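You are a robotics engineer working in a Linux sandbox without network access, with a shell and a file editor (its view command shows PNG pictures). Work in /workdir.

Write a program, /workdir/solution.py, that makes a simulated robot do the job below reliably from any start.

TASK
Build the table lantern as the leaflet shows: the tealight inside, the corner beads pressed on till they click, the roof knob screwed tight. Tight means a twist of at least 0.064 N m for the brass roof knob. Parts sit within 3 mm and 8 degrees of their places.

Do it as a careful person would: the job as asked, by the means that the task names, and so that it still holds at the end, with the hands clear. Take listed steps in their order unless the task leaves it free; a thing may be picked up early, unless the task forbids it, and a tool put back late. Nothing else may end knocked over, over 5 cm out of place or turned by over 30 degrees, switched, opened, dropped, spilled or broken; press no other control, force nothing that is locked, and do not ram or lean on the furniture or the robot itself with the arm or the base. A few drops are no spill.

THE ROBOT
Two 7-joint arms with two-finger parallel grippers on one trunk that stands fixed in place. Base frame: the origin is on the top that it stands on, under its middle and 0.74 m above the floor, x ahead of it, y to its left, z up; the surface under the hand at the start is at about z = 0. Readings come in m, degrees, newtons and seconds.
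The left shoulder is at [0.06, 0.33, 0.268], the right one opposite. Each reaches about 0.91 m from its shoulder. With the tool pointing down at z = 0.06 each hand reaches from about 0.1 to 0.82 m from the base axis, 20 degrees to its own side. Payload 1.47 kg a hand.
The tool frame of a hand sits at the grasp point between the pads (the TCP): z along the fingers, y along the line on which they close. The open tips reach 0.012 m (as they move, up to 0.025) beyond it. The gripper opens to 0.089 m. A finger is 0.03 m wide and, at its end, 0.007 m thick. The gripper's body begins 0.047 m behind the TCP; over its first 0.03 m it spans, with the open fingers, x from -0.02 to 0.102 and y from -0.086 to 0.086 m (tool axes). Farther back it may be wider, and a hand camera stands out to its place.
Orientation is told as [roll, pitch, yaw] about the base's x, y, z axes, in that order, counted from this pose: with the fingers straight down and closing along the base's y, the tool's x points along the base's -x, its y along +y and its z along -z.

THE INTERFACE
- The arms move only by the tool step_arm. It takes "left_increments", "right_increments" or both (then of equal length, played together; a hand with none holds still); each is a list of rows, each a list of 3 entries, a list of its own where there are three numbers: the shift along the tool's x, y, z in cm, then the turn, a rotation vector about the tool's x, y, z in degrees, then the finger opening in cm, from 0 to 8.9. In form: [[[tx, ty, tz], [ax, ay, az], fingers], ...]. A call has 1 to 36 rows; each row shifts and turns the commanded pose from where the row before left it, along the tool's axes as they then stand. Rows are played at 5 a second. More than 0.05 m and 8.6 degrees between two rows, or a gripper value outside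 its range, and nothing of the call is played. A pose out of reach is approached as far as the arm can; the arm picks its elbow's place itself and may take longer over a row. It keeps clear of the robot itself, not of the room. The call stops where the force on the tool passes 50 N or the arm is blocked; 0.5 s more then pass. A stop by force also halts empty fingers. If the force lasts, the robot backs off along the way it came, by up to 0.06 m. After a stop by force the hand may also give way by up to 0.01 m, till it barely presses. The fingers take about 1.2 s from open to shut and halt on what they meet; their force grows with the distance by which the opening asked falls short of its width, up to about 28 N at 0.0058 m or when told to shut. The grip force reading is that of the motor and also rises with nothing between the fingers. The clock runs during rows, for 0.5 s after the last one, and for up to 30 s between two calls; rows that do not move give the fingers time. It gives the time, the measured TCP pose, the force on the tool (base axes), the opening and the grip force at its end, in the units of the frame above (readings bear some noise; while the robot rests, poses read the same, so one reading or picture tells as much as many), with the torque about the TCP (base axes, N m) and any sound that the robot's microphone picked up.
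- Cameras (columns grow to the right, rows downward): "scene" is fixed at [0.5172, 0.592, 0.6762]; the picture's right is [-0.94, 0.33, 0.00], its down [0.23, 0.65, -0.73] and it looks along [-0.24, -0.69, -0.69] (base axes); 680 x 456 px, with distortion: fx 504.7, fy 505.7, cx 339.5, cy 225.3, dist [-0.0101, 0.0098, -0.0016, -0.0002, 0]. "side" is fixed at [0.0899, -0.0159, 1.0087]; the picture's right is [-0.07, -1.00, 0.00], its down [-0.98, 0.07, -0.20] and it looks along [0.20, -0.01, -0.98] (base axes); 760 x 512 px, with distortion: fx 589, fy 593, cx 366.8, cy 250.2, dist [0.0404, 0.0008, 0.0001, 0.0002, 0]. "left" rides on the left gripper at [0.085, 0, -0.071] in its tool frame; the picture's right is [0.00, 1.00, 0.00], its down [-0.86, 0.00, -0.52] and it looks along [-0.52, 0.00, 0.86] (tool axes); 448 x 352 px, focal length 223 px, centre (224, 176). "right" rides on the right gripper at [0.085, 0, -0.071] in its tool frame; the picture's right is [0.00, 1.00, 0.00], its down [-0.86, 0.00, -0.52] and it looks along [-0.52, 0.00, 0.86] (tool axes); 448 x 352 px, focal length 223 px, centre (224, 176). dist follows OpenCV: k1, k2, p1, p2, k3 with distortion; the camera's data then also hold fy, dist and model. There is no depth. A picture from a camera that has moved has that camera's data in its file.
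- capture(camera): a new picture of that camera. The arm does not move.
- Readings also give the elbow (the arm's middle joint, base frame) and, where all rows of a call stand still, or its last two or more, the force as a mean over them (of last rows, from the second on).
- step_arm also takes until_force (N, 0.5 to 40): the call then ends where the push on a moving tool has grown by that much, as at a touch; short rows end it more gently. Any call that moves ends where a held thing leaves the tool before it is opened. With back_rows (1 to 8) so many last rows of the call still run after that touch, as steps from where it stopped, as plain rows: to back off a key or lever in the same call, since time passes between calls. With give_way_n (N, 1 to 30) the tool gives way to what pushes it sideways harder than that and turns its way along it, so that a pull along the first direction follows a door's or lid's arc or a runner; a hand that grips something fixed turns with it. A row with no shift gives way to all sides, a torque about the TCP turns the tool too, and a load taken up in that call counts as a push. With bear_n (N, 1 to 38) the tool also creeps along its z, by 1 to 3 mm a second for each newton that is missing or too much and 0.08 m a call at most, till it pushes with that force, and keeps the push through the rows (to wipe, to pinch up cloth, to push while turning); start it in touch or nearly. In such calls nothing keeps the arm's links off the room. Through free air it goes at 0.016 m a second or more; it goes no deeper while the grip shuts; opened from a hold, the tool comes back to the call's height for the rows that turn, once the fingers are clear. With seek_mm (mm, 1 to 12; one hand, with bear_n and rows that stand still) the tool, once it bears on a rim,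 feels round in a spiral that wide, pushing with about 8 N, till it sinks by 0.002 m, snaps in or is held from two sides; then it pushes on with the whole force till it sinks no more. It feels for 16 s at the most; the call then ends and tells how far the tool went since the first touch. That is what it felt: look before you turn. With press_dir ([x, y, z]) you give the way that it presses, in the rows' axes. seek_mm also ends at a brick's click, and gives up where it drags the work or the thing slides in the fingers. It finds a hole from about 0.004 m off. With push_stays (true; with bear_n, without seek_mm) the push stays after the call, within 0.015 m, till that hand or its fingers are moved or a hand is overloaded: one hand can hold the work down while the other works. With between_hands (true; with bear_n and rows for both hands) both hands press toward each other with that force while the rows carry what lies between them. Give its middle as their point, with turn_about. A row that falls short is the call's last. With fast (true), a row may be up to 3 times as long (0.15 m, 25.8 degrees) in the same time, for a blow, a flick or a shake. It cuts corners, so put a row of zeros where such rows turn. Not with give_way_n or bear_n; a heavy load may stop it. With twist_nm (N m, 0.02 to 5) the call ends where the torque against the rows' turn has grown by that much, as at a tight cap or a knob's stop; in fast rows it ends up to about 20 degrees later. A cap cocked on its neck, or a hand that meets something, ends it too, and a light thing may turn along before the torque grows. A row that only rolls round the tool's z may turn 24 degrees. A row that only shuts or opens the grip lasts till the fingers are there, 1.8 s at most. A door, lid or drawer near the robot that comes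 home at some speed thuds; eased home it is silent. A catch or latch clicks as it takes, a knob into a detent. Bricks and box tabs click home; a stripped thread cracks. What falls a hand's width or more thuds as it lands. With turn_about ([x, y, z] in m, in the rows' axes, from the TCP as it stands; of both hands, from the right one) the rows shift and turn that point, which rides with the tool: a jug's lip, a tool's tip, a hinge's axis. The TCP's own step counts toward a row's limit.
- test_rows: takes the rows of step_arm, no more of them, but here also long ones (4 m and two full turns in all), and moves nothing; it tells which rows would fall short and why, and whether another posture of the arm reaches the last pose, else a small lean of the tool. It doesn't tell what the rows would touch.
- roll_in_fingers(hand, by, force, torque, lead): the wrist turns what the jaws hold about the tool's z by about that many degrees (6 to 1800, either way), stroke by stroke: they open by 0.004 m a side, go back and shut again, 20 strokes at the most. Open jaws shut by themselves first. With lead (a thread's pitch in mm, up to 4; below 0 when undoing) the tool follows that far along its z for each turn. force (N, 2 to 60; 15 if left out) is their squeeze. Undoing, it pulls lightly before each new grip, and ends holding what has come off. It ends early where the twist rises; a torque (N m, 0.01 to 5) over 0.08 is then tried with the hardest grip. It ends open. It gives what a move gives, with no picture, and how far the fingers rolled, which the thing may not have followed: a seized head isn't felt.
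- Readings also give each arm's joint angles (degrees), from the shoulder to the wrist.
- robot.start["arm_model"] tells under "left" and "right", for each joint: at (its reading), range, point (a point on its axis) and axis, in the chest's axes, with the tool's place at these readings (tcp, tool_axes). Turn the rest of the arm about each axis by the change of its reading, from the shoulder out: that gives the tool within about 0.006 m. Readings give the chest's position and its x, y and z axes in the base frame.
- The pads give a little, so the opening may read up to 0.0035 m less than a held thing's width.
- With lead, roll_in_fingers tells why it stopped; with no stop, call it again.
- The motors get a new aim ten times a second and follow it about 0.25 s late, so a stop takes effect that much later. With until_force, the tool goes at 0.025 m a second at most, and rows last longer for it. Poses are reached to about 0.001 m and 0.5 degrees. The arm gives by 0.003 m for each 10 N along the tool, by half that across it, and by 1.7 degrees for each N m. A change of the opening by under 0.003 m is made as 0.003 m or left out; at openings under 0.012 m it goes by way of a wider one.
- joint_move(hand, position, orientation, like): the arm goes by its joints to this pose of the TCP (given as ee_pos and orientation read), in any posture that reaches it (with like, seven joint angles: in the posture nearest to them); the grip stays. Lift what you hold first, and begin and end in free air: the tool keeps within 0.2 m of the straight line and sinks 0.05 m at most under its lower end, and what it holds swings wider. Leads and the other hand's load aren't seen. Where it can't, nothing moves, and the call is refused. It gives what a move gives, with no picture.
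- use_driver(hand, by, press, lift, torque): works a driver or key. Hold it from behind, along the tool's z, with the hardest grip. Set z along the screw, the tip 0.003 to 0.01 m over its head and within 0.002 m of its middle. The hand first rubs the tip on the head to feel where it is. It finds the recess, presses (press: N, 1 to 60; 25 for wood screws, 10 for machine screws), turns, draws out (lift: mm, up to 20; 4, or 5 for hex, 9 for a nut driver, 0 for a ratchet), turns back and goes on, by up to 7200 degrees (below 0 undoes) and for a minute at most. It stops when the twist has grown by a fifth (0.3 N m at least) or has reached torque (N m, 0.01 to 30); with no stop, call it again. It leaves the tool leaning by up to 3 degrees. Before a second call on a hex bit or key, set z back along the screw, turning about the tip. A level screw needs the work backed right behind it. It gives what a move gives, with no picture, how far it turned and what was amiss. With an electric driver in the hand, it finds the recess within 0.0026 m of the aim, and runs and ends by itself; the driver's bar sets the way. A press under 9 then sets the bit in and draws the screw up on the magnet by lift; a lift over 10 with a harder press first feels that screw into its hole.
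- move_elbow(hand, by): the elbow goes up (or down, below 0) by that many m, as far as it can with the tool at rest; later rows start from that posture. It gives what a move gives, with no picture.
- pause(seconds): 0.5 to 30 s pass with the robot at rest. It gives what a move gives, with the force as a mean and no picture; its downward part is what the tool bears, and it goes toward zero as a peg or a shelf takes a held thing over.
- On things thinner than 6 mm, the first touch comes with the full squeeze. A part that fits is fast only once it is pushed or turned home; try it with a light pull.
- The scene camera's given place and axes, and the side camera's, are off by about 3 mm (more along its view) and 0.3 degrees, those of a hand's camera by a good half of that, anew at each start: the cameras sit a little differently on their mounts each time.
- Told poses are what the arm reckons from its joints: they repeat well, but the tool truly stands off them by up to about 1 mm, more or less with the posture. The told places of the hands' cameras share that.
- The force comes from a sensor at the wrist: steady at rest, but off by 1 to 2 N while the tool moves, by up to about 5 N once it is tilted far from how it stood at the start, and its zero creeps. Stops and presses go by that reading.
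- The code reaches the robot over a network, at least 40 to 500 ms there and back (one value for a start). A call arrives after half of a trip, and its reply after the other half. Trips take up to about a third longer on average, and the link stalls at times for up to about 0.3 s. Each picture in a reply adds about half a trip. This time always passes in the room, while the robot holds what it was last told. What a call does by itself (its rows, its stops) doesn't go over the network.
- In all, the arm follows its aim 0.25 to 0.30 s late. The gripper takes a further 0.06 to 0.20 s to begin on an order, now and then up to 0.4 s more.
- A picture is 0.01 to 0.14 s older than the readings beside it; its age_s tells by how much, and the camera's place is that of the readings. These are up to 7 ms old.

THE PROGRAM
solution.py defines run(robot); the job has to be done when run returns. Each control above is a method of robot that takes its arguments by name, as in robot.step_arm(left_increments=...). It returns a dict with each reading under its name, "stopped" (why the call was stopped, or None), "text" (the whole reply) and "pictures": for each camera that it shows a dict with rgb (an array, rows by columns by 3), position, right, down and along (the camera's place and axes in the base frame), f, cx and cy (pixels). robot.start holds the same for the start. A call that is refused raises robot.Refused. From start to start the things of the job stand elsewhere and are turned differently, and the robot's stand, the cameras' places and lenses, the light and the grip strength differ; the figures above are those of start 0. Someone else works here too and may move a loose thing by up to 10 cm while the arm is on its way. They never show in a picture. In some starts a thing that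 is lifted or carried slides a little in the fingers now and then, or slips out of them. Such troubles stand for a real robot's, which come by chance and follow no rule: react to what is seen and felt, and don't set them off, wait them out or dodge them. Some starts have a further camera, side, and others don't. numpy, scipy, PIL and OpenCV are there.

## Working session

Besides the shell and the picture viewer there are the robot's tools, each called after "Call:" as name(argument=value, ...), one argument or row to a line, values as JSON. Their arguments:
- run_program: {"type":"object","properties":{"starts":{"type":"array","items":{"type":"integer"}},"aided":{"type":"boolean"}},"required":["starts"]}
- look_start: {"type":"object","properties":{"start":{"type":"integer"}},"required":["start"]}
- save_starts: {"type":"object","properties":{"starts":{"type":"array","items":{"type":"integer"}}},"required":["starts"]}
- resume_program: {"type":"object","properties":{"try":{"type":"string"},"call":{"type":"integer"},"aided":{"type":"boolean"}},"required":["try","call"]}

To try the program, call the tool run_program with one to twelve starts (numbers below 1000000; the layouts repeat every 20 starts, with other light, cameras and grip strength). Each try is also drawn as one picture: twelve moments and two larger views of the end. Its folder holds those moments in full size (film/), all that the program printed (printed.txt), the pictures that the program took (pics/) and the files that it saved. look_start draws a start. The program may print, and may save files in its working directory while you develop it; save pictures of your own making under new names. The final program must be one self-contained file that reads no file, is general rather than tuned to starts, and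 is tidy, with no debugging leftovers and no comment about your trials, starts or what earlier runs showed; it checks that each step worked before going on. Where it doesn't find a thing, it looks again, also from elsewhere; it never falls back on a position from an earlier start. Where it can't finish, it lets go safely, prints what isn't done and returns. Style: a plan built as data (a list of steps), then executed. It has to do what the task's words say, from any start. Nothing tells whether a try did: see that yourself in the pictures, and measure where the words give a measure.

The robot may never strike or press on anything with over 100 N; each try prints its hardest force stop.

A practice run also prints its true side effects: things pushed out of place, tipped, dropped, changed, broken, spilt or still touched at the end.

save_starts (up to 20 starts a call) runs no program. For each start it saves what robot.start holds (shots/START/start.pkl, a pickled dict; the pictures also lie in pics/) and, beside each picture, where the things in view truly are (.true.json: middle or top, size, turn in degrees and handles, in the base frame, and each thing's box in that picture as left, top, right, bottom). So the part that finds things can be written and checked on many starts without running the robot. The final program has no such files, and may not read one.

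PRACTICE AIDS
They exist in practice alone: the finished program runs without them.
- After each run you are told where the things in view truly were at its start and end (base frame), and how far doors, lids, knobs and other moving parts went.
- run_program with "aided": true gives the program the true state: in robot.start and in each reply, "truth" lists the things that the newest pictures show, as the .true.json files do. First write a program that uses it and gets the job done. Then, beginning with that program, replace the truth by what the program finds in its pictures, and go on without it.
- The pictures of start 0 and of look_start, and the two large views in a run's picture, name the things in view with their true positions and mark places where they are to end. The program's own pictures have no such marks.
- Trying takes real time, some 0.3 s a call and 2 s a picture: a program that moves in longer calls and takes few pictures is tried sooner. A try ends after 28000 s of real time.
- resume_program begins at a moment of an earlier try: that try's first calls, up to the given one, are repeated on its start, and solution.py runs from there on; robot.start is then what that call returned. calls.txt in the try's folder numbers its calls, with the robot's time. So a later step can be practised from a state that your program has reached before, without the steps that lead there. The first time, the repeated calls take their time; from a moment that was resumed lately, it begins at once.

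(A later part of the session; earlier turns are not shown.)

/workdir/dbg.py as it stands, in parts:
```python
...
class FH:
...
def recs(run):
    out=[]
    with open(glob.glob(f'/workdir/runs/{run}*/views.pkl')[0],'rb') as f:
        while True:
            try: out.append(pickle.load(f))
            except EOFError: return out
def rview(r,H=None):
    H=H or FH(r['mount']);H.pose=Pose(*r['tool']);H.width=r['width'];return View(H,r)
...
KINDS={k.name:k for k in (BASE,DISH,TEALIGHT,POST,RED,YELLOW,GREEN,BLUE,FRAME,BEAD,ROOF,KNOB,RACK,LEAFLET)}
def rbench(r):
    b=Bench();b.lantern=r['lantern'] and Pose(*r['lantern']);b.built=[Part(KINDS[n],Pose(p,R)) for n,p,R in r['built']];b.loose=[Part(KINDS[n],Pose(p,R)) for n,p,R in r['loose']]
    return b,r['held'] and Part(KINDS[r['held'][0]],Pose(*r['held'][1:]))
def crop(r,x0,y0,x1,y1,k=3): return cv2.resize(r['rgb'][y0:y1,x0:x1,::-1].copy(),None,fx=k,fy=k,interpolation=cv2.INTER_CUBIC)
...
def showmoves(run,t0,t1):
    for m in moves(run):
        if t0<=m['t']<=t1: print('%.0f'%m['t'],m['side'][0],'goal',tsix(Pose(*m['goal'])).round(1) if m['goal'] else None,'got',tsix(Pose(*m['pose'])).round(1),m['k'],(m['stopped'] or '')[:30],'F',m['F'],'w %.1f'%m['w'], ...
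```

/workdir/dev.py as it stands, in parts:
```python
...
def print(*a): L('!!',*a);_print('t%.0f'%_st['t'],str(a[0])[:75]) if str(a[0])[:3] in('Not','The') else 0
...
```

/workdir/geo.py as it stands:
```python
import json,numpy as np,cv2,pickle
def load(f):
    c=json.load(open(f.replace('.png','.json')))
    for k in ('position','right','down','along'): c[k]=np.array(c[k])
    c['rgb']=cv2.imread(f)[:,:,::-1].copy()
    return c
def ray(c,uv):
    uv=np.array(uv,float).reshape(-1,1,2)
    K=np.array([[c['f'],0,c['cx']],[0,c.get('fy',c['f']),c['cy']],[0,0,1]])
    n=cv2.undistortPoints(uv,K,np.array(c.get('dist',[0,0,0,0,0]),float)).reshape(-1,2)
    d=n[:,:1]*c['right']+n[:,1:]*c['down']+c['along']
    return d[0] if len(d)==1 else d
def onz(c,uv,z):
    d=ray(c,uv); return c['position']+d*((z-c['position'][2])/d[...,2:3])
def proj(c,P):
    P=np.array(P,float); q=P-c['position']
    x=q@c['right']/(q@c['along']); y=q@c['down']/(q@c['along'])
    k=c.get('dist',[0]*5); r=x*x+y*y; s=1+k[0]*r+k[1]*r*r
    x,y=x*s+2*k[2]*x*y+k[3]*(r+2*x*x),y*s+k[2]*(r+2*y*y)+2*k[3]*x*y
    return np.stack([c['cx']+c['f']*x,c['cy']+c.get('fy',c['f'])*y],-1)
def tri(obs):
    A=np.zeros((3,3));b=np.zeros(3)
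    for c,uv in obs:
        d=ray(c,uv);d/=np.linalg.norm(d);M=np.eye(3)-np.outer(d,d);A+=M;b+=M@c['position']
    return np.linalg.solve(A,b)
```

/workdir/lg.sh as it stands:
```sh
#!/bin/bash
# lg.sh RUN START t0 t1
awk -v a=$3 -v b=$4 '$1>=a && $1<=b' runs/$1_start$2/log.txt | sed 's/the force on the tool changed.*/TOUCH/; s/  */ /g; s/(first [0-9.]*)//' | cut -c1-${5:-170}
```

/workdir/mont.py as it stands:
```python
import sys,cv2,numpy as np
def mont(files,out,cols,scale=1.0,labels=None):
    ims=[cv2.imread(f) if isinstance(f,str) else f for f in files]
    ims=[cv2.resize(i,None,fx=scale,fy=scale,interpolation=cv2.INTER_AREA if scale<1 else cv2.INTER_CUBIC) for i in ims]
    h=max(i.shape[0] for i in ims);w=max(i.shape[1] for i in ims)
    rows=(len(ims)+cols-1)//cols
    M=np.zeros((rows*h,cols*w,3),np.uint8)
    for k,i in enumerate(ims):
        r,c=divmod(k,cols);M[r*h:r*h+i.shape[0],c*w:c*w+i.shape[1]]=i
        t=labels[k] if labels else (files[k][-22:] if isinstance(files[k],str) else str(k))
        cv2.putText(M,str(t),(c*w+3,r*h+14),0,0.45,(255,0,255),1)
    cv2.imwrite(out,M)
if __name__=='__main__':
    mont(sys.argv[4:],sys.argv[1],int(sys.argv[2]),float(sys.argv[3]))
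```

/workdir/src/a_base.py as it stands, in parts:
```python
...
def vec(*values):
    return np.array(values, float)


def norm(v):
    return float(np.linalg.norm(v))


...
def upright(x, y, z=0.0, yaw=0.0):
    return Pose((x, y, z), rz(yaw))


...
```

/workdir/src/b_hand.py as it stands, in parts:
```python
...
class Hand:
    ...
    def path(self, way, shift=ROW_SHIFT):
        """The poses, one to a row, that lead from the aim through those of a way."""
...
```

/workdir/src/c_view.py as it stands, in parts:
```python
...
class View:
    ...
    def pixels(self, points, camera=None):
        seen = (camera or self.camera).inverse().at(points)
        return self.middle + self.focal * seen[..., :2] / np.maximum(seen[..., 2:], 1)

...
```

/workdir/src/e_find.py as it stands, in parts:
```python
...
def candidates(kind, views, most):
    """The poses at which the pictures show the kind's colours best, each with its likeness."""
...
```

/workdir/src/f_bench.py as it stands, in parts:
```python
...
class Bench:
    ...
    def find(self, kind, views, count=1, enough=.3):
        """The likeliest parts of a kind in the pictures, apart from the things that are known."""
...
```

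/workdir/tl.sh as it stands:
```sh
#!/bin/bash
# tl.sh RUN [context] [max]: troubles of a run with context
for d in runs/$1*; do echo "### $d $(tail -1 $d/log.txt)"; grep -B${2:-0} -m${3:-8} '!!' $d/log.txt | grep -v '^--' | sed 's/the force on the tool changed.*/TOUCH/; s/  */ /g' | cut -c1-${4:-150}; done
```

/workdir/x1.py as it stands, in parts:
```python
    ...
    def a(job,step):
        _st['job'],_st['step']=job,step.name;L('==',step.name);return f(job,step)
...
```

Call:
run_program(
  starts=[0,1,2,3,5,6,7,9,10,12],
  aided=true,
)

```text
start 0: the program ran to its end; ended at 651 s after 364 calls; force stops 0; side effects: none; picture: runs/028_start0/film.png
truly, at the start (base frame, m): lantern base middle [0.319, 0.032, 0.066], turned -86.0 degrees; brass tealight dish middle [0.204, -0.095, 0.007], turned -164.0 degrees; tealight middle [0.352, -0.096, 0.009], turned 9.0 degrees; grooved post middle [0.478, 0.272, 0.062], turned 95.0 degrees; grooved post middle [0.483, 0.219, 0.062], turned -175.0 degrees; grooved post middle [0.487, 0.165, 0.062], turned 95.0 degrees; grooved post middle [0.492, 0.111, 0.062], turned -175.0 degrees; red window panel middle [0.494, -0.157, 0.052], turned -90.0 degrees; yellow window panel middle [0.414, -0.273, 0.052], turned -90.0 degrees; green window panel middle [0.494, -0.273, 0.052], turned -90.0 degrees; blue window panel middle [0.414, -0.157, 0.052], turned -90.0 degrees; square frame middle [0.31, 0.222, 0.019], turned -84.0 degrees; copper roof middle [0.226, -0.233, 0.029], turned 30.0 degrees; white corner bead middle [0.499, 0.033, 0.008], turned 75.0 degrees; white corner bead middle [0.447, -0.049, 0.008], turned -39.0 degrees; white corner bead middle [0.189, 0.039, 0.008], turned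 111.0 degrees
truly, at the end (base frame, m): lantern base middle [0.316, 0.032, 0.066], turned -84.0 degrees; brass tealight dish middle [0.142, -0.081, 0.007], turned -161.0 degrees; tealight middle [0.353, -0.096, 0.009], turned 10.0 degrees; grooved post middle [0.46, 0.267, 0.07], turned 85.0 degrees; grooved post middle [0.482, 0.219, 0.062], turned -172.0 degrees; grooved post middle [0.487, 0.165, 0.062], turned 95.0 degrees; grooved post middle [0.492, 0.111, 0.062], turned -175.0 degrees; red window panel middle [0.495, -0.157, 0.052], turned -90.0 degrees; yellow window panel middle [0.422, -0.272, 0.052], turned -90.0 degrees; green window panel middle [0.502, -0.271, 0.052], turned -90.0 degrees; blue window panel middle [0.415, -0.157, 0.052], turned -90.0 degrees; square frame middle [0.309, 0.223, 0.019], turned -84.0 degrees; copper roof middle [0.217, -0.239, 0.029], turned 28.0 degrees; white corner bead middle [0.499, 0.033, 0.008], turned 75.0 degrees; white corner bead middle [0.537, -0.056, 0.008], turned -75.0 degrees; white corner bead middle [0.184, 0.113, 0.008], turned 156.0 degrees
t651 The lantern is built.

start 1: the program ran to its end; ended at 753 s after 377 calls; force stops 0; side effects: none; picture: runs/028_start1/film.png
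truly, at the start (base frame, m): lantern base middle [0.331, 0.036, 0.066], turned -100.0 degrees; brass tealight dish middle [0.316, -0.155, 0.007], turned 72.0 degrees; tealight middle [0.089, -0.012, 0.009], turned 70.0 degrees; grooved post middle [0.475, 0.262, 0.062], turned 89.0 degrees; grooved post middle [0.474, 0.208, 0.062], turned 179.0 degrees; grooved post middle [0.473, 0.154, 0.062], turned 89.0 degrees; grooved post middle [0.473, 0.1, 0.062], turned 179.0 degrees; red window panel middle [0.494, -0.157, 0.052], turned -90.0 degrees; yellow window panel middle [0.414, -0.273, 0.052], turned -90.0 degrees; green window panel middle [0.494, -0.273, 0.052], turned -90.0 degrees; blue window panel middle [0.414, -0.157, 0.052], turned -90.0 degrees; square frame middle [0.296, 0.237, 0.019], turned -83.0 degrees; copper roof middle [0.255, -0.255, 0.029], turned 9.0 degrees; white corner bead middle [0.403, 0.203, 0.008], turned 38.0 degrees; white corner bead middle [0.272, -0.074, 0.008], turned -171.0 degrees; white corner bead middle [0.346, -0.097, 0.008], turned 172.0 degrees
truly, at the end (base frame, m): lantern base middle [0.331, 0.036, 0.066], turned -100.0 degrees; brass tealight dish middle [0.316, -0.155, 0.007], turned 75.0 degrees; tealight middle [0.09, -0.026, 0.009], turned 72.0 degrees; grooved post middle [0.475, 0.262, 0.062], turned 87.0 degrees; grooved post middle [0.474, 0.208, 0.062], turned -178.0 degrees; grooved post middle [0.473, 0.154, 0.062], turned 89.0 degrees; grooved post middle [0.473, 0.1, 0.062], turned 179.0 degrees; red window panel middle [0.494, -0.157, 0.052], turned -90.0 degrees; yellow window panel middle [0.414, -0.273, 0.052], turned -90.0 degrees; green window panel middle [0.498, -0.273, 0.052], turned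 -90.0 degrees; blue window panel middle [0.432, -0.035, 0.012], turned 99.0 degrees; square frame middle [0.295, 0.238, 0.019], turned -84.0 degrees; copper roof middle [0.255, -0.256, 0.029], turned 9.0 degrees; white corner bead middle [0.403, 0.203, 0.008], turned 38.0 degrees; white corner bead middle [0.163, 0.082, 0.008], turned -90.0 degrees; white corner bead middle [0.345, -0.095, 0.008], turned -173.0 degrees
t753 The lantern is built.

start 2: the program ran to its end; ended at 727 s after 388 calls; force stops 0; side effects: none; picture: runs/028_start2/film.png
truly, at the start (base frame, m): lantern base middle [0.344, -0.007, 0.066], turned -6.0 degrees; brass tealight dish middle [0.105, -0.195, 0.007], turned 109.0 degrees; tealight middle [0.337, -0.367, 0.009], turned -35.0 degrees; grooved post middle [0.479, 0.246, 0.062], turned 86.0 degrees; grooved post middle [0.475, 0.192, 0.062], turned 176.0 degrees; grooved post middle [0.472, 0.138, 0.062], turned 86.0 degrees; grooved post middle [0.468, 0.084, 0.062], turned 176.0 degrees; red window panel middle [0.494, -0.157, 0.052], turned -90.0 degrees; yellow window panel middle [0.414, -0.273, 0.052], turned -90.0 degrees; green window panel middle [0.494, -0.273, 0.052], turned -90.0 degrees; blue window panel middle [0.414, -0.157, 0.052], turned -90.0 degrees; square frame middle [0.207, 0.2, 0.019], turned -67.0 degrees; copper roof middle [0.629, -0.289, 0.029], turned -92.0 degrees; white corner bead middle [0.569, 0.34, 0.008], turned -61.0 degrees; white corner bead middle [0.481, -0.056, 0.008], turned -101.0 degrees; white corner bead middle [0.242, -0.131, 0.008], turned -113.0 degrees
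truly, at the end (base frame, m): lantern base middle [0.344, -0.007, 0.066], turned -6.0 degrees; brass tealight dish middle [0.097, -0.19, 0.007], turned 105.0 degrees; tealight middle [0.338, -0.368, 0.009], turned -31.0 degrees; grooved post middle [0.498, 0.265, 0.067], turned 82.0 degrees; grooved post middle [0.476, 0.192, 0.062], turned 176.0 degrees; grooved post middle [0.473, 0.139, 0.062], turned 74.0 degrees; grooved post middle [0.469, 0.085, 0.062], turned 176.0 degrees; red window panel middle [0.494, -0.157, 0.052], turned -90.0 degrees; yellow window panel middle [0.422, -0.272, 0.052], turned -90.0 degrees; green window panel middle [0.494, -0.216, 0.062], turned 173.0 degrees; blue window panel middle [0.414, -0.157, 0.052], turned -90.0 degrees; square frame middle [0.242, 0.212, 0.013], turned -75.0 degrees; copper roof middle [0.624, -0.294, 0.029], turned -86.0 degrees; white corner bead middle [0.569, 0.34, 0.008], turned -61.0 degrees; white corner bead middle [0.48, -0.056, 0.008], turned -113.0 degrees; white corner bead middle [0.218, -0.14, 0.007], turned -43.0 degrees
t727 The lantern is built.

start 3: the program ran to its end; ended at 523 s after 298 calls; force stops 0; side effects: none; picture: runs/028_start3/film.png
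truly, at the start (base frame, m): lantern base middle [0.347, -0.103, 0.066], turned -91.0 degrees; brass tealight dish middle [0.21, -0.205, 0.007], turned -144.0 degrees; tealight middle [0.312, -0.246, 0.009], turned 57.0 degrees; grooved post middle [0.481, 0.18, 0.062], turned 84.0 degrees; grooved post middle [0.475, 0.126, 0.062], turned 174.0 degrees; grooved post middle [0.47, 0.072, 0.062], turned 84.0 degrees; grooved post middle [0.464, 0.019, 0.062], turned 174.0 degrees; red window panel middle [0.477, -0.3, 0.052], turned -90.0 degrees; yellow window panel middle [0.396, -0.415, 0.052], turned -90.0 degrees; green window panel middle [0.476, -0.416, 0.052], turned -90.0 degrees; blue window panel middle [0.397, -0.299, 0.052], turned -90.0 degrees; square frame middle [0.237, 0.081, 0.019], turned -63.0 degrees; copper roof middle [0.177, -0.458, 0.029], turned 5.0 degrees; white corner bead middle [0.502, -0.035, 0.008], turned 78.0 degrees; white corner bead middle [0.23, -0.063, 0.008], turned -104.0 degrees; white corner bead middle [0.594, -0.388, 0.008], turned -37.0 degrees
truly, at the end (base frame, m): lantern base middle [0.44, -0.141, 0.066], turned -91.0 degrees; brass tealight dish middle [0.21, -0.205, 0.007], turned -144.0 degrees; tealight middle [0.312, -0.246, 0.009], turned 57.0 degrees; grooved post middle [0.481, 0.18, 0.062], turned 84.0 degrees; grooved post middle [0.475, 0.126, 0.062], turned 174.0 degrees; grooved post middle [0.47, 0.072, 0.062], turned 84.0 degrees; grooved post middle [0.464, 0.019, 0.062], turned 174.0 degrees; red window panel middle [0.477, -0.3, 0.052], turned -90.0 degrees; yellow window panel middle [0.396, -0.415, 0.052], turned -90.0 degrees; green window panel middle [0.476, -0.416, 0.052], turned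 -90.0 degrees; blue window panel middle [0.397, -0.299, 0.052], turned -90.0 degrees; square frame middle [0.237, 0.081, 0.019], turned -63.0 degrees; copper roof middle [0.177, -0.458, 0.029], turned 5.0 degrees; white corner bead middle [0.502, -0.035, 0.008], turned 78.0 degrees; white corner bead middle [0.23, -0.063, 0.008], turned -104.0 degrees; white corner bead middle [0.594, -0.388, 0.008], turned -37.0 degrees
t523 The lantern is built.

start 5: the program ran to its end; ended at 315 s after 224 calls; force stops 0; side effects: none; picture: runs/028_start5/film.png
truly, at the start (base frame, m): lantern base middle [0.359, 0.003, 0.066], turned -77.0 degrees; brass tealight dish middle [0.184, -0.058, 0.007], turned 141.0 degrees; tealight middle [0.481, 0.035, 0.009], turned -103.0 degrees; grooved post middle [0.463, 0.299, 0.062], turned 94.0 degrees; grooved post middle [0.467, 0.245, 0.062], turned -176.0 degrees; grooved post middle [0.471, 0.191, 0.062], turned 94.0 degrees; grooved post middle [0.474, 0.137, 0.062], turned -176.0 degrees; red window panel middle [0.474, -0.182, 0.052], turned -86.0 degrees; yellow window panel middle [0.403, -0.303, 0.052], turned -86.0 degrees; green window panel middle [0.483, -0.297, 0.052], turned -86.0 degrees; blue window panel middle [0.394, -0.188, 0.052], turned -86.0 degrees; square frame middle [0.33, 0.223, 0.019], turned -77.0 degrees; copper roof middle [0.221, -0.333, 0.029], turned -120.0 degrees; white corner bead middle [0.308, 0.34, 0.008], turned 159.0 degrees; white corner bead middle [0.496, -0.032, 0.008], turned -86.0 degrees; white corner bead middle [0.173, 0.186, 0.008], turned -51.0 degrees
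truly, at the end (base frame, m): lantern base middle [0.359, 0.003, 0.066], turned -77.0 degrees; brass tealight dish middle [0.184, -0.058, 0.007], turned 141.0 degrees; tealight middle [0.481, 0.035, 0.009], turned -103.0 degrees; grooved post middle [0.463, 0.299, 0.062], turned 94.0 degrees; grooved post middle [0.467, 0.245, 0.062], turned -176.0 degrees; grooved post middle [0.471, 0.191, 0.062], turned 94.0 degrees; grooved post middle [0.474, 0.137, 0.062], turned -176.0 degrees; red window panel middle [0.474, -0.182, 0.052], turned -86.0 degrees; yellow window panel middle [0.403, -0.303, 0.052], turned -86.0 degrees; green window panel middle [0.483, -0.297, 0.052], turned -86.0 degrees; blue window panel middle [0.394, -0.188, 0.052], turned -86.0 degrees; square frame middle [0.33, 0.223, 0.019], turned -77.0 degrees; copper roof middle [0.221, -0.333, 0.029], turned -120.0 degrees; white corner bead middle [0.308, 0.34, 0.008], turned 159.0 degrees; white corner bead middle [0.496, -0.032, 0.008], turned -86.0 degrees; white corner bead middle [0.116, 0.057, 0.008], turned -20.0 degrees
t314 Not done: end

start 6: the program ran to its end; ended at 602 s after 337 calls; force stops 0; side effects: none; picture: runs/028_start6/film.png
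truly, at the start (base frame, m): lantern base middle [0.347, 0.01, 0.066], turned -90.0 degrees; brass tealight dish middle [0.289, -0.122, 0.007], turned 71.0 degrees; tealight middle [0.499, 0.001, 0.009], turned -69.0 degrees; grooved post middle [0.476, 0.275, 0.062], turned 89.0 degrees; grooved post middle [0.475, 0.221, 0.062], turned 179.0 degrees; grooved post middle [0.475, 0.167, 0.062], turned 89.0 degrees; grooved post middle [0.474, 0.113, 0.062], turned 179.0 degrees; red window panel middle [0.494, -0.157, 0.052], turned -90.0 degrees; yellow window panel middle [0.414, -0.273, 0.052], turned -90.0 degrees; green window panel middle [0.494, -0.273, 0.052], turned -90.0 degrees; blue window panel middle [0.414, -0.157, 0.052], turned -90.0 degrees; square frame middle [0.194, 0.196, 0.019], turned -123.0 degrees; copper roof middle [0.222, -0.327, 0.029], turned -44.0 degrees; white corner bead middle [0.367, -0.119, 0.008], turned 101.0 degrees; white corner bead middle [0.447, -0.061, 0.008], turned 6.0 degrees; white corner bead middle [0.147, -0.053, 0.008], turned -157.0 degrees
truly, at the end (base frame, m): lantern base middle [0.347, 0.011, 0.066], turned -90.0 degrees; brass tealight dish middle [0.292, -0.118, 0.007], turned 78.0 degrees; tealight middle [0.499, -0.006, 0.009], turned -61.0 degrees; grooved post middle [0.475, 0.275, 0.062], turned 90.0 degrees; grooved post middle [0.476, 0.22, 0.062], turned 179.0 degrees; grooved post middle [0.475, 0.167, 0.062], turned 89.0 degrees; grooved post middle [0.474, 0.113, 0.062], turned 179.0 degrees; red window panel middle [0.502, -0.157, 0.052], turned -90.0 degrees; yellow window panel middle [0.414, -0.273, 0.052], turned -90.0 degrees; green window panel middle [0.494, -0.273, 0.052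], turned -90.0 degrees; blue window panel middle [0.413, -0.157, 0.052], turned -90.0 degrees; square frame middle [0.195, 0.199, 0.019], turned -124.0 degrees; copper roof middle [0.22, -0.339, 0.029], turned -36.0 degrees; white corner bead middle [0.367, -0.119, 0.008], turned 101.0 degrees; white corner bead middle [0.447, -0.061, 0.008], turned 6.0 degrees; white corner bead middle [0.148, -0.054, 0.008], turned -155.0 degrees
t601 The lantern is built.

start 7: the program ran to its end; ended at 688 s after 374 calls; force stops 0; side effects: none; picture: runs/028_start7/film.png
truly, at the start (base frame, m): lantern base middle [0.35, 0.041, 0.066], turned -92.0 degrees; brass tealight dish middle [0.322, -0.075, 0.007], turned 163.0 degrees; tealight middle [0.221, -0.043, 0.009], turned -161.0 degrees; grooved post middle [0.445, 0.323, 0.062], turned 95.0 degrees; grooved post middle [0.451, 0.27, 0.062], turned -175.0 degrees; grooved post middle [0.456, 0.216, 0.062], turned 95.0 degrees; grooved post middle [0.461, 0.162, 0.062], turned -175.0 degrees; red window panel middle [0.494, -0.157, 0.052], turned -90.0 degrees; yellow window panel middle [0.414, -0.273, 0.052], turned -90.0 degrees; green window panel middle [0.494, -0.273, 0.052], turned -90.0 degrees; blue window panel middle [0.414, -0.157, 0.052], turned -90.0 degrees; square frame middle [0.319, 0.216, 0.019], turned -86.0 degrees; copper roof middle [0.292, -0.311, 0.029], turned -114.0 degrees; white corner bead middle [0.173, 0.143, 0.008], turned -147.0 degrees; white corner bead middle [0.502, 0.025, 0.008], turned 17.0 degrees; white corner bead middle [0.459, -0.017, 0.008], turned -37.0 degrees
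truly, at the end (base frame, m): lantern base middle [0.35, 0.041, 0.066], turned -92.0 degrees; brass tealight dish middle [0.324, -0.074, 0.007], turned 169.0 degrees; tealight middle [0.222, -0.036, 0.009], turned -159.0 degrees; grooved post middle [0.445, 0.323, 0.062], turned 96.0 degrees; grooved post middle [0.451, 0.269, 0.062], turned -173.0 degrees; grooved post middle [0.455, 0.216, 0.062], turned 95.0 degrees; grooved post middle [0.461, 0.162, 0.062], turned -174.0 degrees; red window panel middle [0.501, -0.156, 0.052], turned -90.0 degrees; yellow window panel middle [0.414, -0.273, 0.052], turned -90.0 degrees; green window panel middle [0.492, -0.274, 0.052], turned -90.0 degrees; blue window panel middle [0.414, -0.157, 0.052], turned -90.0 degrees; square frame middle [0.305, 0.227, 0.019], turned -97.0 degrees; copper roof middle [0.29, -0.311, 0.029], turned -105.0 degrees; white corner bead middle [0.3, -0.136, 0.007], turned 17.0 degrees; white corner bead middle [0.502, 0.025, 0.008], turned 17.0 degrees; white corner bead middle [0.46, -0.016, 0.008], turned -39.0 degrees
t688 The lantern is built.

start 9: the program ran to its end; ended at 717 s after 383 calls; force stops 0; side effects: none; picture: runs/028_start9/film.png
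truly, at the start (base frame, m): lantern base middle [0.232, -0.019, 0.066], turned 80.0 degrees; brass tealight dish middle [0.183, -0.314, 0.007], turned -14.0 degrees; tealight middle [0.091, -0.157, 0.009], turned 148.0 degrees; grooved post middle [0.384, 0.232, 0.062], turned 96.0 degrees; grooved post middle [0.39, 0.178, 0.062], turned -174.0 degrees; grooved post middle [0.395, 0.125, 0.062], turned 96.0 degrees; grooved post middle [0.401, 0.071, 0.062], turned -174.0 degrees; red window panel middle [0.45, -0.232, 0.052], turned -91.0 degrees; yellow window panel middle [0.367, -0.346, 0.052], turned -91.0 degrees; green window panel middle [0.447, -0.348, 0.052], turned -91.0 degrees; blue window panel middle [0.37, -0.23, 0.052], turned -91.0 degrees; square frame middle [0.206, 0.178, 0.019], turned -60.0 degrees; copper roof middle [0.247, -0.43, 0.029], turned 56.0 degrees; white corner bead middle [0.247, -0.144, 0.008], turned -67.0 degrees; white corner bead middle [0.551, -0.318, 0.008], turned 173.0 degrees; white corner bead middle [0.28, -0.199, 0.008], turned -102.0 degrees
truly, at the end (base frame, m): lantern base middle [0.232, -0.019, 0.066], turned 80.0 degrees; brass tealight dish middle [0.189, -0.322, 0.007], turned -18.0 degrees; tealight middle [0.094, -0.161, 0.009], turned 152.0 degrees; grooved post middle [0.383, 0.232, 0.062], turned 96.0 degrees; grooved post middle [0.389, 0.179, 0.062], turned -174.0 degrees; grooved post middle [0.395, 0.126, 0.062], turned 90.0 degrees; grooved post middle [0.401, 0.072, 0.062], turned -173.0 degrees; red window panel middle [0.442, -0.232, 0.052], turned -89.0 degrees; yellow window panel middle [0.364, -0.349, 0.052], turned -90.0 degrees; green window panel middle [0.458, -0.378, 0.059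], turned -152.0 degrees; blue window panel middle [0.362, -0.232, 0.052], turned -89.0 degrees; square frame middle [0.203, 0.176, 0.019], turned -60.0 degrees; copper roof middle [0.254, -0.434, 0.029], turned 73.0 degrees; white corner bead middle [0.247, -0.144, 0.008], turned -83.0 degrees; white corner bead middle [0.55, -0.317, 0.008], turned 171.0 degrees; white corner bead middle [0.384, -0.1, 0.008], turned -92.0 degrees
t717 The lantern is built.

start 10: the program ran to its end; ended at 747 s after 379 calls; force stops 0; side effects: none; picture: runs/028_start10/film.png
truly, at the start (base frame, m): lantern base middle [0.343, -0.02, 0.066], turned -89.0 degrees; brass tealight dish middle [0.336, -0.163, 0.007], turned -169.0 degrees; tealight middle [0.141, -0.084, 0.009], turned 52.0 degrees; grooved post middle [0.465, 0.299, 0.062], turned 98.0 degrees; grooved post middle [0.472, 0.245, 0.062], turned -172.0 degrees; grooved post middle [0.479, 0.192, 0.062], turned 98.0 degrees; grooved post middle [0.486, 0.138, 0.062], turned -172.0 degrees; red window panel middle [0.487, -0.174, 0.052], turned -89.0 degrees; yellow window panel middle [0.408, -0.291, 0.052], turned -89.0 degrees; green window panel middle [0.488, -0.29, 0.052], turned -89.0 degrees; blue window panel middle [0.407, -0.175, 0.052], turned -89.0 degrees; square frame middle [0.256, 0.218, 0.019], turned -59.0 degrees; copper roof middle [0.201, -0.263, 0.029], turned 168.0 degrees; white corner bead middle [0.469, -0.033, 0.008], turned 52.0 degrees; white corner bead middle [0.232, -0.108, 0.008], turned 0.0 degrees; white corner bead middle [0.55, -0.282, 0.008], turned 72.0 degrees
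truly, at the end (base frame, m): lantern base middle [0.343, -0.02, 0.066], turned -89.0 degrees; brass tealight dish middle [0.336, -0.161, 0.007], turned -160.0 degrees; tealight middle [0.142, -0.084, 0.009], turned 59.0 degrees; grooved post middle [0.464, 0.299, 0.062], turned 103.0 degrees; grooved post middle [0.472, 0.245, 0.062], turned -173.0 degrees; grooved post middle [0.479, 0.192, 0.062], turned 98.0 degrees; grooved post middle [0.486, 0.138, 0.062], turned -172.0 degrees; red window panel middle [0.487, -0.174, 0.052], turned -89.0 degrees; yellow window panel middle [0.413, -0.292, 0.052], turned -89.0 degrees; green window panel middle [0.495, -0.29, 0.052], turned -89.0 degrees; blue window panel middle [0.407, -0.175, 0.052], turned -89.0 degrees; square frame middle [0.259, 0.219, 0.019], turned -59.0 degrees; copper roof middle [0.194, -0.263, 0.029], turned 170.0 degrees; white corner bead middle [0.523, 0.006, 0.007], turned -174.0 degrees; white corner bead middle [0.158, 0.025, 0.008], turned -36.0 degrees; white corner bead middle [0.55, -0.282, 0.008], turned 57.0 degrees
t746 The lantern is built.

start 12: the program ran to its end; ended at 722 s after 358 calls; force stops 0; side effects: none; picture: runs/028_start12/film.png
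truly, at the start (base frame, m): lantern base middle [0.218, 0.018, 0.066], turned -149.0 degrees; brass tealight dish middle [-0.009, -0.184, 0.007], turned 161.0 degrees; tealight middle [0.049, -0.103, 0.009], turned 165.0 degrees; grooved post middle [0.332, 0.318, 0.062], turned 92.0 degrees; grooved post middle [0.334, 0.264, 0.062], turned -178.0 degrees; grooved post middle [0.337, 0.21, 0.062], turned 92.0 degrees; grooved post middle [0.339, 0.156, 0.062], turned -178.0 degrees; red window panel middle [0.396, -0.185, 0.052], turned -88.0 degrees; yellow window panel middle [0.32, -0.304, 0.052], turned -88.0 degrees; green window panel middle [0.4, -0.301, 0.052], turned -88.0 degrees; blue window panel middle [0.316, -0.188, 0.052], turned -88.0 degrees; square frame middle [0.217, 0.21, 0.019], turned -90.0 degrees; copper roof middle [0.223, -0.364, 0.029], turned 178.0 degrees; white corner bead middle [0.125, 0.158, 0.008], turned 134.0 degrees; white corner bead middle [0.391, 0.018, 0.008], turned -75.0 degrees; white corner bead middle [0.387, -0.028, 0.008], turned -124.0 degrees
truly, at the end (base frame, m): lantern base middle [0.218, 0.018, 0.066], turned -149.0 degrees; brass tealight dish middle [-0.009, -0.183, 0.007], turned 164.0 degrees; tealight middle [0.048, -0.106, 0.009], turned 157.0 degrees; grooved post middle [0.332, 0.318, 0.062], turned 92.0 degrees; grooved post middle [0.334, 0.264, 0.062], turned -178.0 degrees; grooved post middle [0.336, 0.211, 0.062], turned 92.0 degrees; grooved post middle [0.338, 0.156, 0.062], turned -179.0 degrees; red window panel middle [0.394, -0.184, 0.052], turned -88.0 degrees; yellow window panel middle [0.318, -0.305, 0.052], turned -88.0 degrees; green window panel middle [0.4, -0.301,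 0.052], turned -88.0 degrees; blue window panel middle [0.316, -0.188, 0.052], turned -88.0 degrees; square frame middle [0.217, 0.21, 0.019], turned -90.0 degrees; copper roof middle [0.228, -0.366, 0.029], turned 178.0 degrees; white corner bead middle [0.125, 0.158, 0.008], turned 134.0 degrees; white corner bead middle [0.402, -0.071, 0.008], turned 39.0 degrees; white corner bead middle [0.387, -0.029, 0.008], turned -136.0 degrees
t721 The lantern is built.
```

```bash
cd /workdir && ./tl.sh 028 0 12 130; cat > t21.py <<'E'
from dbg import *
import os,collections
NM={'post':'grooved post','bead':'bead','knob':'knob','dish':'dish','tealight':'tealight','roof':'roof','frame':'frame'}
D=[]
for d in sorted(glob.glob('runs/028_*')):
    run=os.path.basename(d);R=recs(run)
    log=[l for l in open(d+'/log.txt') if ' DROP ' in l or ' TIP ' in l]
    for l in log:
        t=float(l.split()[0]);w=l.split();name=w[2]+(' panel' if w[3]=='panel' else '')
        idx=[i for i,r in enumerate(R) if r['t']>=t-.6 and r['tag'].startswith(('drop','tip'))][:2 if 'DROP' in l else 6]
        if not idx: continue
        xy=np.array(l[l.index('[')+1:l.index(']')].split(),float)[:2]
        key=NM.get(name,name.split()[0]+' window')
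        before=[x for x in R[idx[0]-1]['truth']]
        out=[]
        for i in idx:
            c=[x for x in R[i]['truth'] if key in x['name'] and not(name=='tealight' and 'dish' in x['name'])]
            if c:
                x=min(c,key=lambda x:norm(1000*vec(*x['centre'])[:2]-xy));out.append(x)
        D.append((run,w[1],name,idx,out,xy,l))
pickle.dump(D,open('drops.pkl','wb'))
G=collections.defaultdict(list)
for run,how,name,idx,out,xy,l in D:
    w=l.split();h=w[4] if 'panel' in name else w[3]
    G[how,'panel' if 'panel' in name else name].append('%s:h%s'%(run[9:],h)+('(%.0f)'%float(w[5]) if how=='TIP' else '')+(' t%s d%.0f'%('/'.join(dict.fromkeys('%.0f'%x.get('tilt',0) for x in (out if how=='TIP' else out[-1:]))),norm(1000*vec(*out[-1]['centre'])[:2]-xy)) if out else ' ?'))
for k,v in G.items(): print(k,'; '.join(v))
print(D[0][4][0])
E
OMP_NUM_THREADS=1 python t21.py
```

```text
### runs/028_start0   651 real 522 s
 114 !! stopped in row 1 (right hand): TOUCH
 538 !! the dish is not where it was
 651 !! The lantern is built.
### runs/028_start1   753 real 572 s
 753 !! The lantern is built.
### runs/028_start10   746 real 568 s
 746 !! The lantern is built.
### runs/028_start12   721 real 550 s
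 115 !! the bead has left the fingers
 681 !! stopped in row 1 (right hand): TOUCH
 721 !! The lantern is built.
### runs/028_start2   727 real 562 s
 727 !! The lantern is built.
### runs/028_start3   523 real 387 s
 81 !! the base is not where it was
 117 !! the base is not where it was
 153 !! the base is not where it was
 190 !! the base is not where it was
 226 !! the base is not where it was
 262 !! the base is not where it was
 298 !! the base is not where it was
 334 !! the base is not where it was
 370 !! the base is not where it was
 413 !! the base is not where it was
 453 !! the base is not where it was
 486 !! the base is not where it was
### runs/028_start5   314 real 265 s
 244 !! the arm fell short
 250 !! the arm fell short
 254 !! the arm fell short
 260 !! the arm fell short
 264 !! the arm fell short
 268 !! the arm fell short
 273 !! the arm fell short
 281 !! the arm fell short
 287 !! the arm fell short
 292 !! the arm fell short
 296 !! end: the arm fell short
 300 !! end: the arm fell short
### runs/028_start6   601 real 466 s
 98 !! the bead is not where it was
 195 !! the bead is not where it was
 601 !! The lantern is built.
### runs/028_start7   688 real 524 s
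 688 !! The lantern is built.
### runs/028_start9   717 real 569 s
 717 !! The lantern is built.
('TIP', 'knob') 0:h15(45) ?; 12:h15(45) ?
('DROP', 'bead') 0:h55 t0 d66; 0:h55 t135 d89; 1:h75 t0 d2; 1:h155 t0 d149; 10:h155 t173 d67; 10:h75 t0 d1; 12:h105 t0 d1; 12:h40 t0 d47; 2:h155 t173 d26; 2:h155 t0 d1; 6:h155 t0 d2; 7:h75 t173 d305; 7:h40 t0 d1; 9:h40 t0 d0; 9:h55 t0 d1
('DROP', 'post') 0:h155 t23 d18; 0:h25 t0 d2; 1:h55 t0 d0; 1:h25 t0 d1; 10:h40 t0 d1; 10:h25 t0 d1; 12:h55 t0 d1; 12:h25 t0 d3; 2:h155 t33 d26; 2:h155 t0 d1; 6:h25 t0 d1; 6:h75 t0 d1; 7:h105 t0 d1; 7:h25 t0 d1; 9:h75 t0 d1; 9:h75 t0 d2
('DROP', 'panel') 0:h105 t6 d4; 0:h105 t6 d5; 1:h155 t99 d122; 1:h55 t1 d1; 10:h25 t2 d2; 10:h25 t6 d5; 12:h75 t6 d6; 12:h75 t6 d6; 2:h75 t6 d3; 2:h155 t90 d56; 6:h155 t6 d3; 6:h105 t6 d3; 7:h155 t6 d5; 7:h105 t6 d5; 9:h155 t83 d32; 9:h40 t6 d4
('DROP', 'tealight') 0:h105 t0 d1; 1:h155 t0 d13; 10:h40 t0 d2; 12:h55 t0 d4; 2:h40 t0 d0; 6:h55 t0 d8; 7:h55 t0 d7; 9:h25 t0 d6
('DROP', 'roof') 0:h105 t0 d12; 1:h40 t0 d1; 10:h75 t0 d6; 12:h75 t0 d5; 2:h105 t0 d7; 6:h55 t0 d13; 7:h105 t0 d2; 9:h105 t0 d9
('DROP', 'frame') 0:h25 t0 d2; 1:h55 t0 d1; 10:h40 t0 d4; 2:h105 t8 d36; 6:h155 t0 d3; 7:h75 t0 d18; 9:h75 t0 d3
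('TIP', 'bead') 1:h0(30) t26/0 d4; 10:h0(30) t24/0 d5; 2:h40(70) t0 d155; 5:h30(60) t0 d127; 7:h15(45) t0 d84; 9:h30(60) t60/92 d4
('DROP', 'knob') 1:h25 ?; 10:h55 ?; 2:h105 ?; 5:h25 ?; 6:h155 ?; 7:h40 ?; 9:h105 ?
('DROP', 'dish') 1:h25 t0 d1; 10:h155 t0 d3; 12:h40 t0 d1; 2:h40 t0 d10; 6:h75 t0 d4; 7:h25 t0 d3; 9:h75 t0 d12Traceback (most recent call last):
  File "/workdir/t21.py", line 27, in <module>
    print(D[0][4][0])
          ~~~~~~~^^^
IndexError: list index out of range
```

```bash
cd /workdir && cat > t22.py <<'E'
from dbg import *
D=pickle.load(open('drops.pkl','rb'));C={}
names=set()
ims=[];lab=[]
for run,how,name,idx,out,xy,l in D:
    if how!='TIP': continue
    R=C.setdefault(run,recs(run))
    for i in idx: names|={x['name'] for x in R[i]['truth']}
    row=[]
    for i in idx[:6]:
        v=rview(R[i]);p=v.pixels(vec(*xy,8)).round().astype(int);x0,y0=np.clip(p-45,0,(448-90,352-90))
        ims.append(crop(R[i],x0,y0,x0+90,y0+90,2));lab.append(f"{run[9:]} {name} {l.split()[5][:4]}")
    ims+= [ims[-1]*0]*(6-len(idx));lab+=['']*(6-len(idx))
print(names)
mont(ims,'v/a.png',6,1,lab)
E
OMP_NUM_THREADS=1 python t22.py; ./lg.sh 028 5 205 252 | cut -c1-150 | tail -14; python - <<'E'
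from dbg import *
showmoves('028_start5',228,255)
E
```

```text
{'grooved post', 'green window panel', 'copper roof', 'brass tealight dish', 'white corner bead', 'red window panel', 'yellow window panel', 'tealight', 'square frame', 'lantern base', 'blue window panel'}
 231 look 22 r [173. 186. 26.] yaw -180 tilt 0 q7 93/78 elb 492 w 32.0
 231 part bead [-0.02 0.28 0. ] share 0.96  
 238 DROP bead 55 [173.85 185.61 55. -0.2 0. 0.1 ]
 244 !! the arm fell short
 246 == d bead
 246 barred right [498. -33. 26.] yaw -30 tilt 0
 246 barred right [498. -33. 26.] yaw 120 tilt 0
 246 barred right [498. -33. 26.] yaw -60 tilt 0
 246 barred right [498. -33. 26.] yaw -120 tilt 0
 250 !! the arm fell short
 251 == d post
 251 barred right [475. 135. 110.] yaw -86 tilt 0
 251 barred right [475. 135. 110.] yaw 94 tilt 0
 251 barred right [475. 135. 110.] yaw 4 tilt 0
231 r goal [ 174.   186.5   26.5    0.     0.  -180. ] got [ 173.4  186.3   26.4    0.2   -0.2 -179.9] {'until_force': 4.0}  F [0.6, 0.1, -0.1] w 32.0 q [ 51  32  28 114 -22  40  93] [ 163. -163.  492.]
232 r goal None got [ 173.7  186.3   26.5    0.2    0.  -179.9] {'grip': 0}  F [0.5, 0.2, 0.4] w 16.8 q [ 51  32  28 114 -23  40  93] [ 163. -163.  492.]
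234 r goal [ 173.8  186.5   51.5    0.    -0.  -180. ] got [ 174.1  185.9   51.1    0.2    0.  -179.9] {'until_force': 20}  F [0.7, 0.0, 0.2] w 16.8 q [ 50  29  29 114 -20  43  92] [ 157. -174.  503.]
235 r goal [ 173.9  186.3   81.4    0.    -0.  -180. ] got [ 173.6  185.7   81.5    0.2    0.  -179.9] {}  F [0.8, 0.0, 0.0] w 16.8 q [ 49  25  31 113 -18  46  90] [ 149. -187.  513.]
238 r goal None got [ 173.6  186.    81.8    0.2    0.  -179.9] {'grip': 41, 'rest': 8}  F [0.4, 0.1, 0.3] w 41.3 q [ 49  25  31 113 -18  46  90] [ 149. -187.  513.]
242 r goal [ 173.8  186.2  260.     0.    -0.  -180. ] got [ 173.7  185.9  160.     0.2    0.  -179.9] {'until_force': 25}  F [0.7, 0.2, 0.2] w 41.3 q [ 47  18  34 109 -12  56  86] [ 128. -214.  534.]
243 r goal [ 173.7  185.9  260.     0.2    0.  -179.9] got [ 173.6  185.9  159.9    0.2    0.  -179.9] {}  F [0.7, 0.2, 0.1] w 41.3 q [ 47  18  34 109 -12  56  86] [ 128. -214.  534.]
244 r goal [ 173.7  185.9  260.     0.2    0.  -179.9] got [ 173.6  185.9  159.9    0.2    0.  -179.9] {}  F [0.7, 0.1, 0.2] w 41.3 q [ 47  18  34 109 -12  56  86] [ 128. -214.  534.]
245 r goal None got [ 173.6  185.9  159.8    0.2    0.  -179.9] {'grip': 60}  F [0.7, 0.0, 0.1] w 60.5 q [ 47  18  34 109 -12  56  86] [ 128. -214.  534.]
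246 r goal [ 173.6  185.9  260.     0.2    0.  -179.9] got [ 173.6  185.9  159.8    0.2    0.  -179.9] {'until_force': 25}  F [0.5, 0.0, 0.0] w 60.5 q [ 47  18  34 109 -12  56  86] [ 128. -214.  534.]
249 r goal [ 173.6  185.9  260.     0.2    0.  -179.9] got [ 173.6  185.9  159.9    0.2    0.  -179.9] {}  F [0.5, 0.0, 0.0] w 60.5 q [ 47  18  34 109 -12  56  86] [ 128. -214.  534.]
250 r goal [ 173.6  185.9  260.     0.2    0.  -179.9] got [ 173.6  185.9  159.8    0.2    0.  -179.9] {}  F [0.4, -0.1, 0.1] w 60.5 q [ 47  18  34 109 -12  56  86] [ 128. -214.  534.]
250 r goal None got [ 173.6  185.9  159.8    0.2    0.  -179.9] {'grip': 60}  F [0.7, 0.0, 0.1] w 60.5 q [ 47  18  34 109 -12  56  86] [ 128. -214.  534.]
251 r goal [ 173.6  185.9  260.     0.2    0.  -179.9] got [ 173.6  185.9  159.8    0.2    0.  -179.9] {'until_force': 25}  F [0.7, -0.1, 0.1] w 60.5 q [ 47  18  34 109 -12  56  86] [ 128. -214.  534.]
254 r goal [ 173.6  185.9  260.     0.2    0.  -179.9] got [ 173.6  185.9  159.8    0.2    0.  -179.9] {}  F [0.6, 0.0, 0.1] w 60.5 q [ 47  18  34 109 -12  56  86] [ 128. -214.  534.]
254 r goal [ 173.6  185.9  260.     0.2    0.  -179.9] got [ 173.6  185.9  159.9    0.2    0.  -179.9] {}  F [0.9, 0.1, 0.2] w 60.5 q [ 47  18  34 109 -12  56  86] [ 128. -214.  534.]
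```

View /workdir/v/a.png

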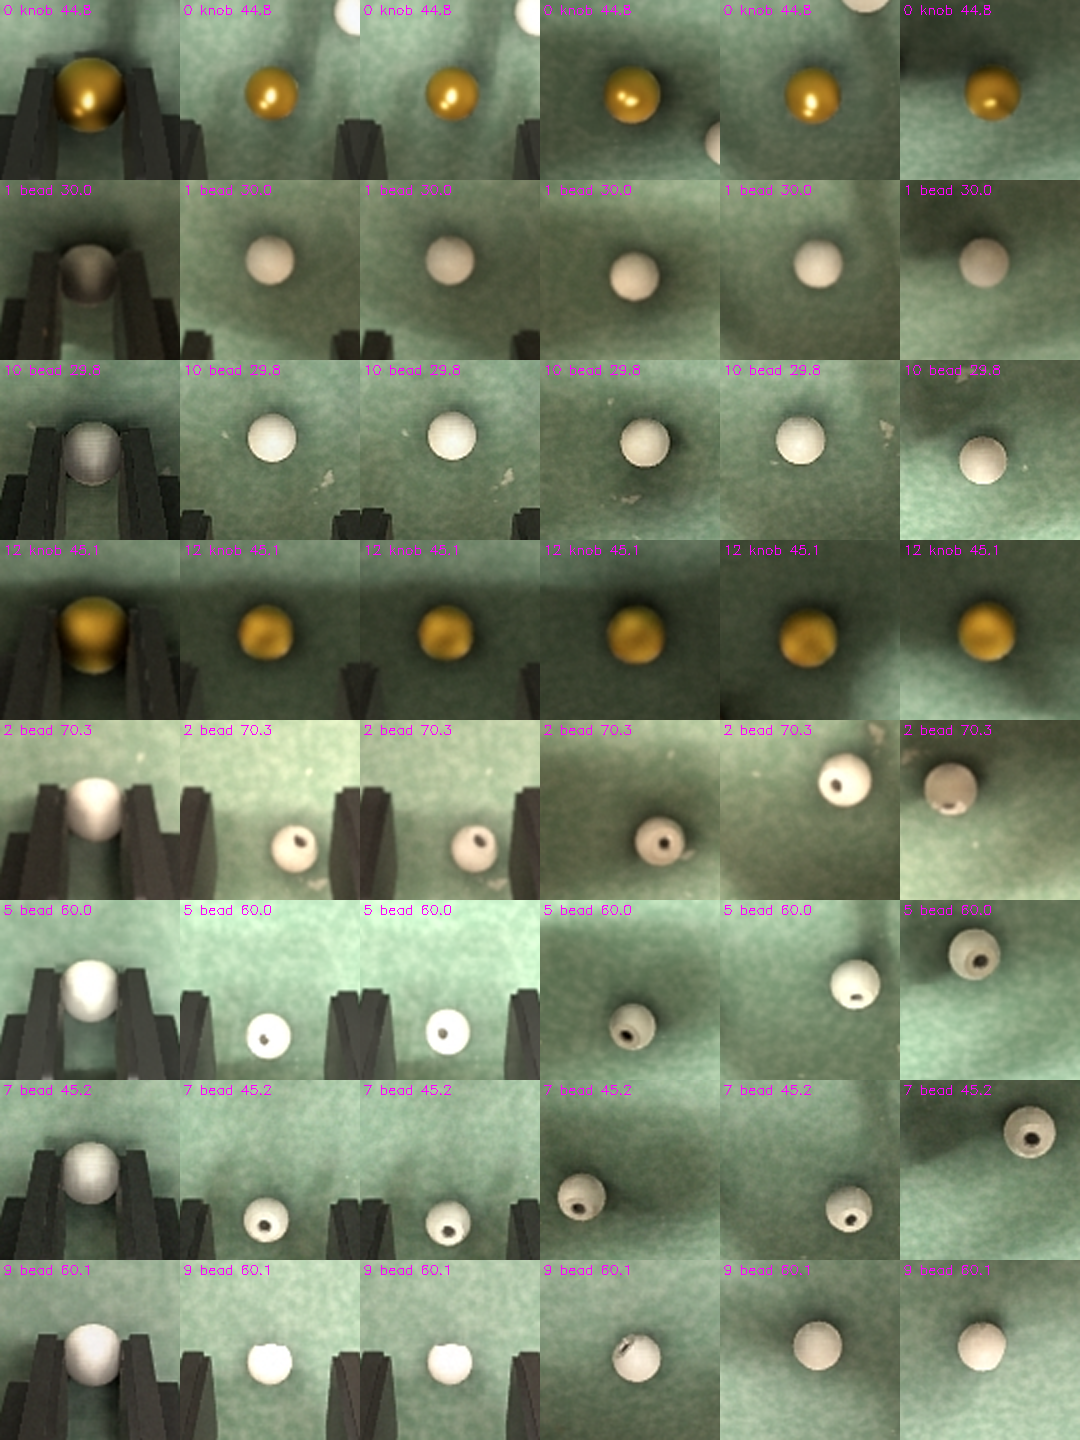

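```bash
cd /workdir
./lg.sh 028 12 100 116 | cut -c1-200 | tail -8; ./lg.sh 028 0 100 115 | tail -6; ./lg.sh 028 12 668 682 | tail -6; cat > t23.py <<'E'
from dbg import *
D=pickle.load(open('drops.pkl','rb'));C={};import collections
G=collections.defaultdict(list)
for run,how,name,idx,out,xy,l in D:
    if how!='DROP': continue
    if run not in C: C={run:recs(run)}
    R=C[run];H=FH(R[idx[0]]['mount']);V=[rview(R[i],H) for i in idx];b,_=rbench(R[idx[0]]);SH.clear()
    k=KINDS[name];import functools
    f=b.find(k,V,enough=.0)
    if f:
        p=f[0].pose;sh=max(s for s,q in SH if norm((q.p-p.p)[:2])<.01)
        lk=[s for q,s in candidates(k,V,11) if norm((q.p-p.p)[:2])<15]
        G['panel' if 'panel' in name else name].append('%s:%s d%.0f %.2f*%.2f'%(run[9:],'t%.0f'%out[-1].get('tilt',0) if out else '',norm(p.p[:2]-(1000*vec(*out[-1]['centre'])[:2] if out else xy)),lk[0] if lk else 0,sh))
    else: G['panel' if 'panel' in name else name].append(run[9:]+':none')
for k,v in G.items(): print(k,'; '.join(v))
E
OMP_NUM_THREADS=1 python t23.py
```

```text
 104 look 10 r [ 477. -275. 31.] yaw 150 tilt 30 q7 7/38 elb 486 w 32.0
 104 part bead [-0.16 0.72 0. ] share 0.79  
 115 text heard: thud | stopped in row 24 (right hand): the held thing left the tool; the commanded pose is now the measured one
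 115 !! the bead has left the fingers
 114 !! stopped in row 1 (right hand): TOUCH
 673 look 61 r [271. 206. 140.] yaw -90 tilt 0 q7 -29/-21 elb 508 w 43.5
 673 part frame [ 0.78 4.37 -0.11] share 1.00  
 681 !! stopped in row 1 (right hand): TOUCH
bead 0:t0 d126 1.00*1.00; 0:t135 d222 1.00*0.93; 1:t0 d1 1.00*1.00; 1:t0 d2 0.97*1.00; 10:t173 d0 0.98*1.00; 10:t0 d1 1.00*1.00; 12:t0 d82 1.00*1.00; 12:t0 d84 1.00*1.00; 2:t173 d1 1.00*1.00; 2:t0 d317 0.92*1.00; 6:t0 d1 1.00*1.00; 7:t173 d3 0.98*1.00; 7:t0 d202 1.00*1.00; 9:t0 d1 1.00*1.00; 9:t0 d1 1.00*1.00
post 0:t23 d173 0.72*0.82; 0:t0 d0 0.72*0.99; 1:t0 d1 0.72*0.97; 1:t0 d54 0.88*0.95; 10:t0 d1 0.67*0.98; 10:t0 d56 0.83*0.98; 12:t0 d0 0.80*1.00; 12:t0 d55 0.79*0.95; 2:t33 d26 0.69*0.45; 2:t0 d146 0.77*0.39; 6:t0 d0 0.77*0.98; 6:t0 d54 0.88*0.95; 7:t0 d0 0.77*0.98; 7:t0 d109 0.90*0.95; 9:t0 d0 0.74*0.98; 9:t0 d55 0.75*0.95
panel 0:t6 d3 0.66*0.70; 0:t6 d1 0.47*0.82; 1:t99 d22 0.59*0.50; 1:t1 d0 0.54*0.82; 10:t2 d3 0.76*0.89; 10:t6 d2 0.48*0.79; 12:t6 d2 0.90*0.79; 12:t6 d3 0.87*0.75; 2:t6 d0 0.62*0.89; 2:t90 d3 0.69*0.71; 6:t6 d3 0.86*0.92; 6:t6 d0 0.55*0.79; 7:t6 d1 0.61*0.88; 7:t6 d4 0.88*0.73; 9:t83 d7 0.60*0.54; 9:t6 d3 0.88*0.66
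tealight 0:t0 d1 1.00*0.97; 1:t0 d3 0.81*0.95; 10:t0 d1 1.00*0.95; 12:t0 d1 1.00*0.95; 2:t0 d0 1.00*0.95; 6:t0 d0 1.00*0.82; 7:t0 d1 1.00*0.95; 9:t0 d2 1.00*0.97
roof 0:t0 d1 1.00*0.99; 1:t0 d0 1.00*0.98; 10:t0 d1 1.00*0.98; 12:t0 d2 1.00*0.99; 2:t0 d2 1.00*0.96; 6:t0 d1 1.00*0.98; 7:t0 d0 1.00*0.95; 9:t0 d1 0.80*0.97
frame 0:t0 d1 0.99*1.00; 1:t0 d0 0.95*1.00; 10:t0 d1 0.98*1.00; 2:t8 d1 0.60*0.64; 6:t0 d1 1.00*1.00; 7:t0 d0 0.99*1.00; 9:t0 d1 1.00*1.00
knob 1: d45 1.00*0.75; 10: d171 0.94*0.93; 2: d222 0.45*0.79; 5: d58 0.81*1.00; 6: d94 0.79*0.93; 7: d89 0.75*0.89; 9: d148 0.62*0.93
dish 1:t0 d2 0.56*1.00; 10:t0 d1 0.42*0.80; 12:t0 d1 0.97*1.00; 2:t0 d2 0.98*0.90; 6:t0 d0 0.42*0.82; 7:t0 d1 0.38*0.78; 9:t0 d3 0.50*0.75
```

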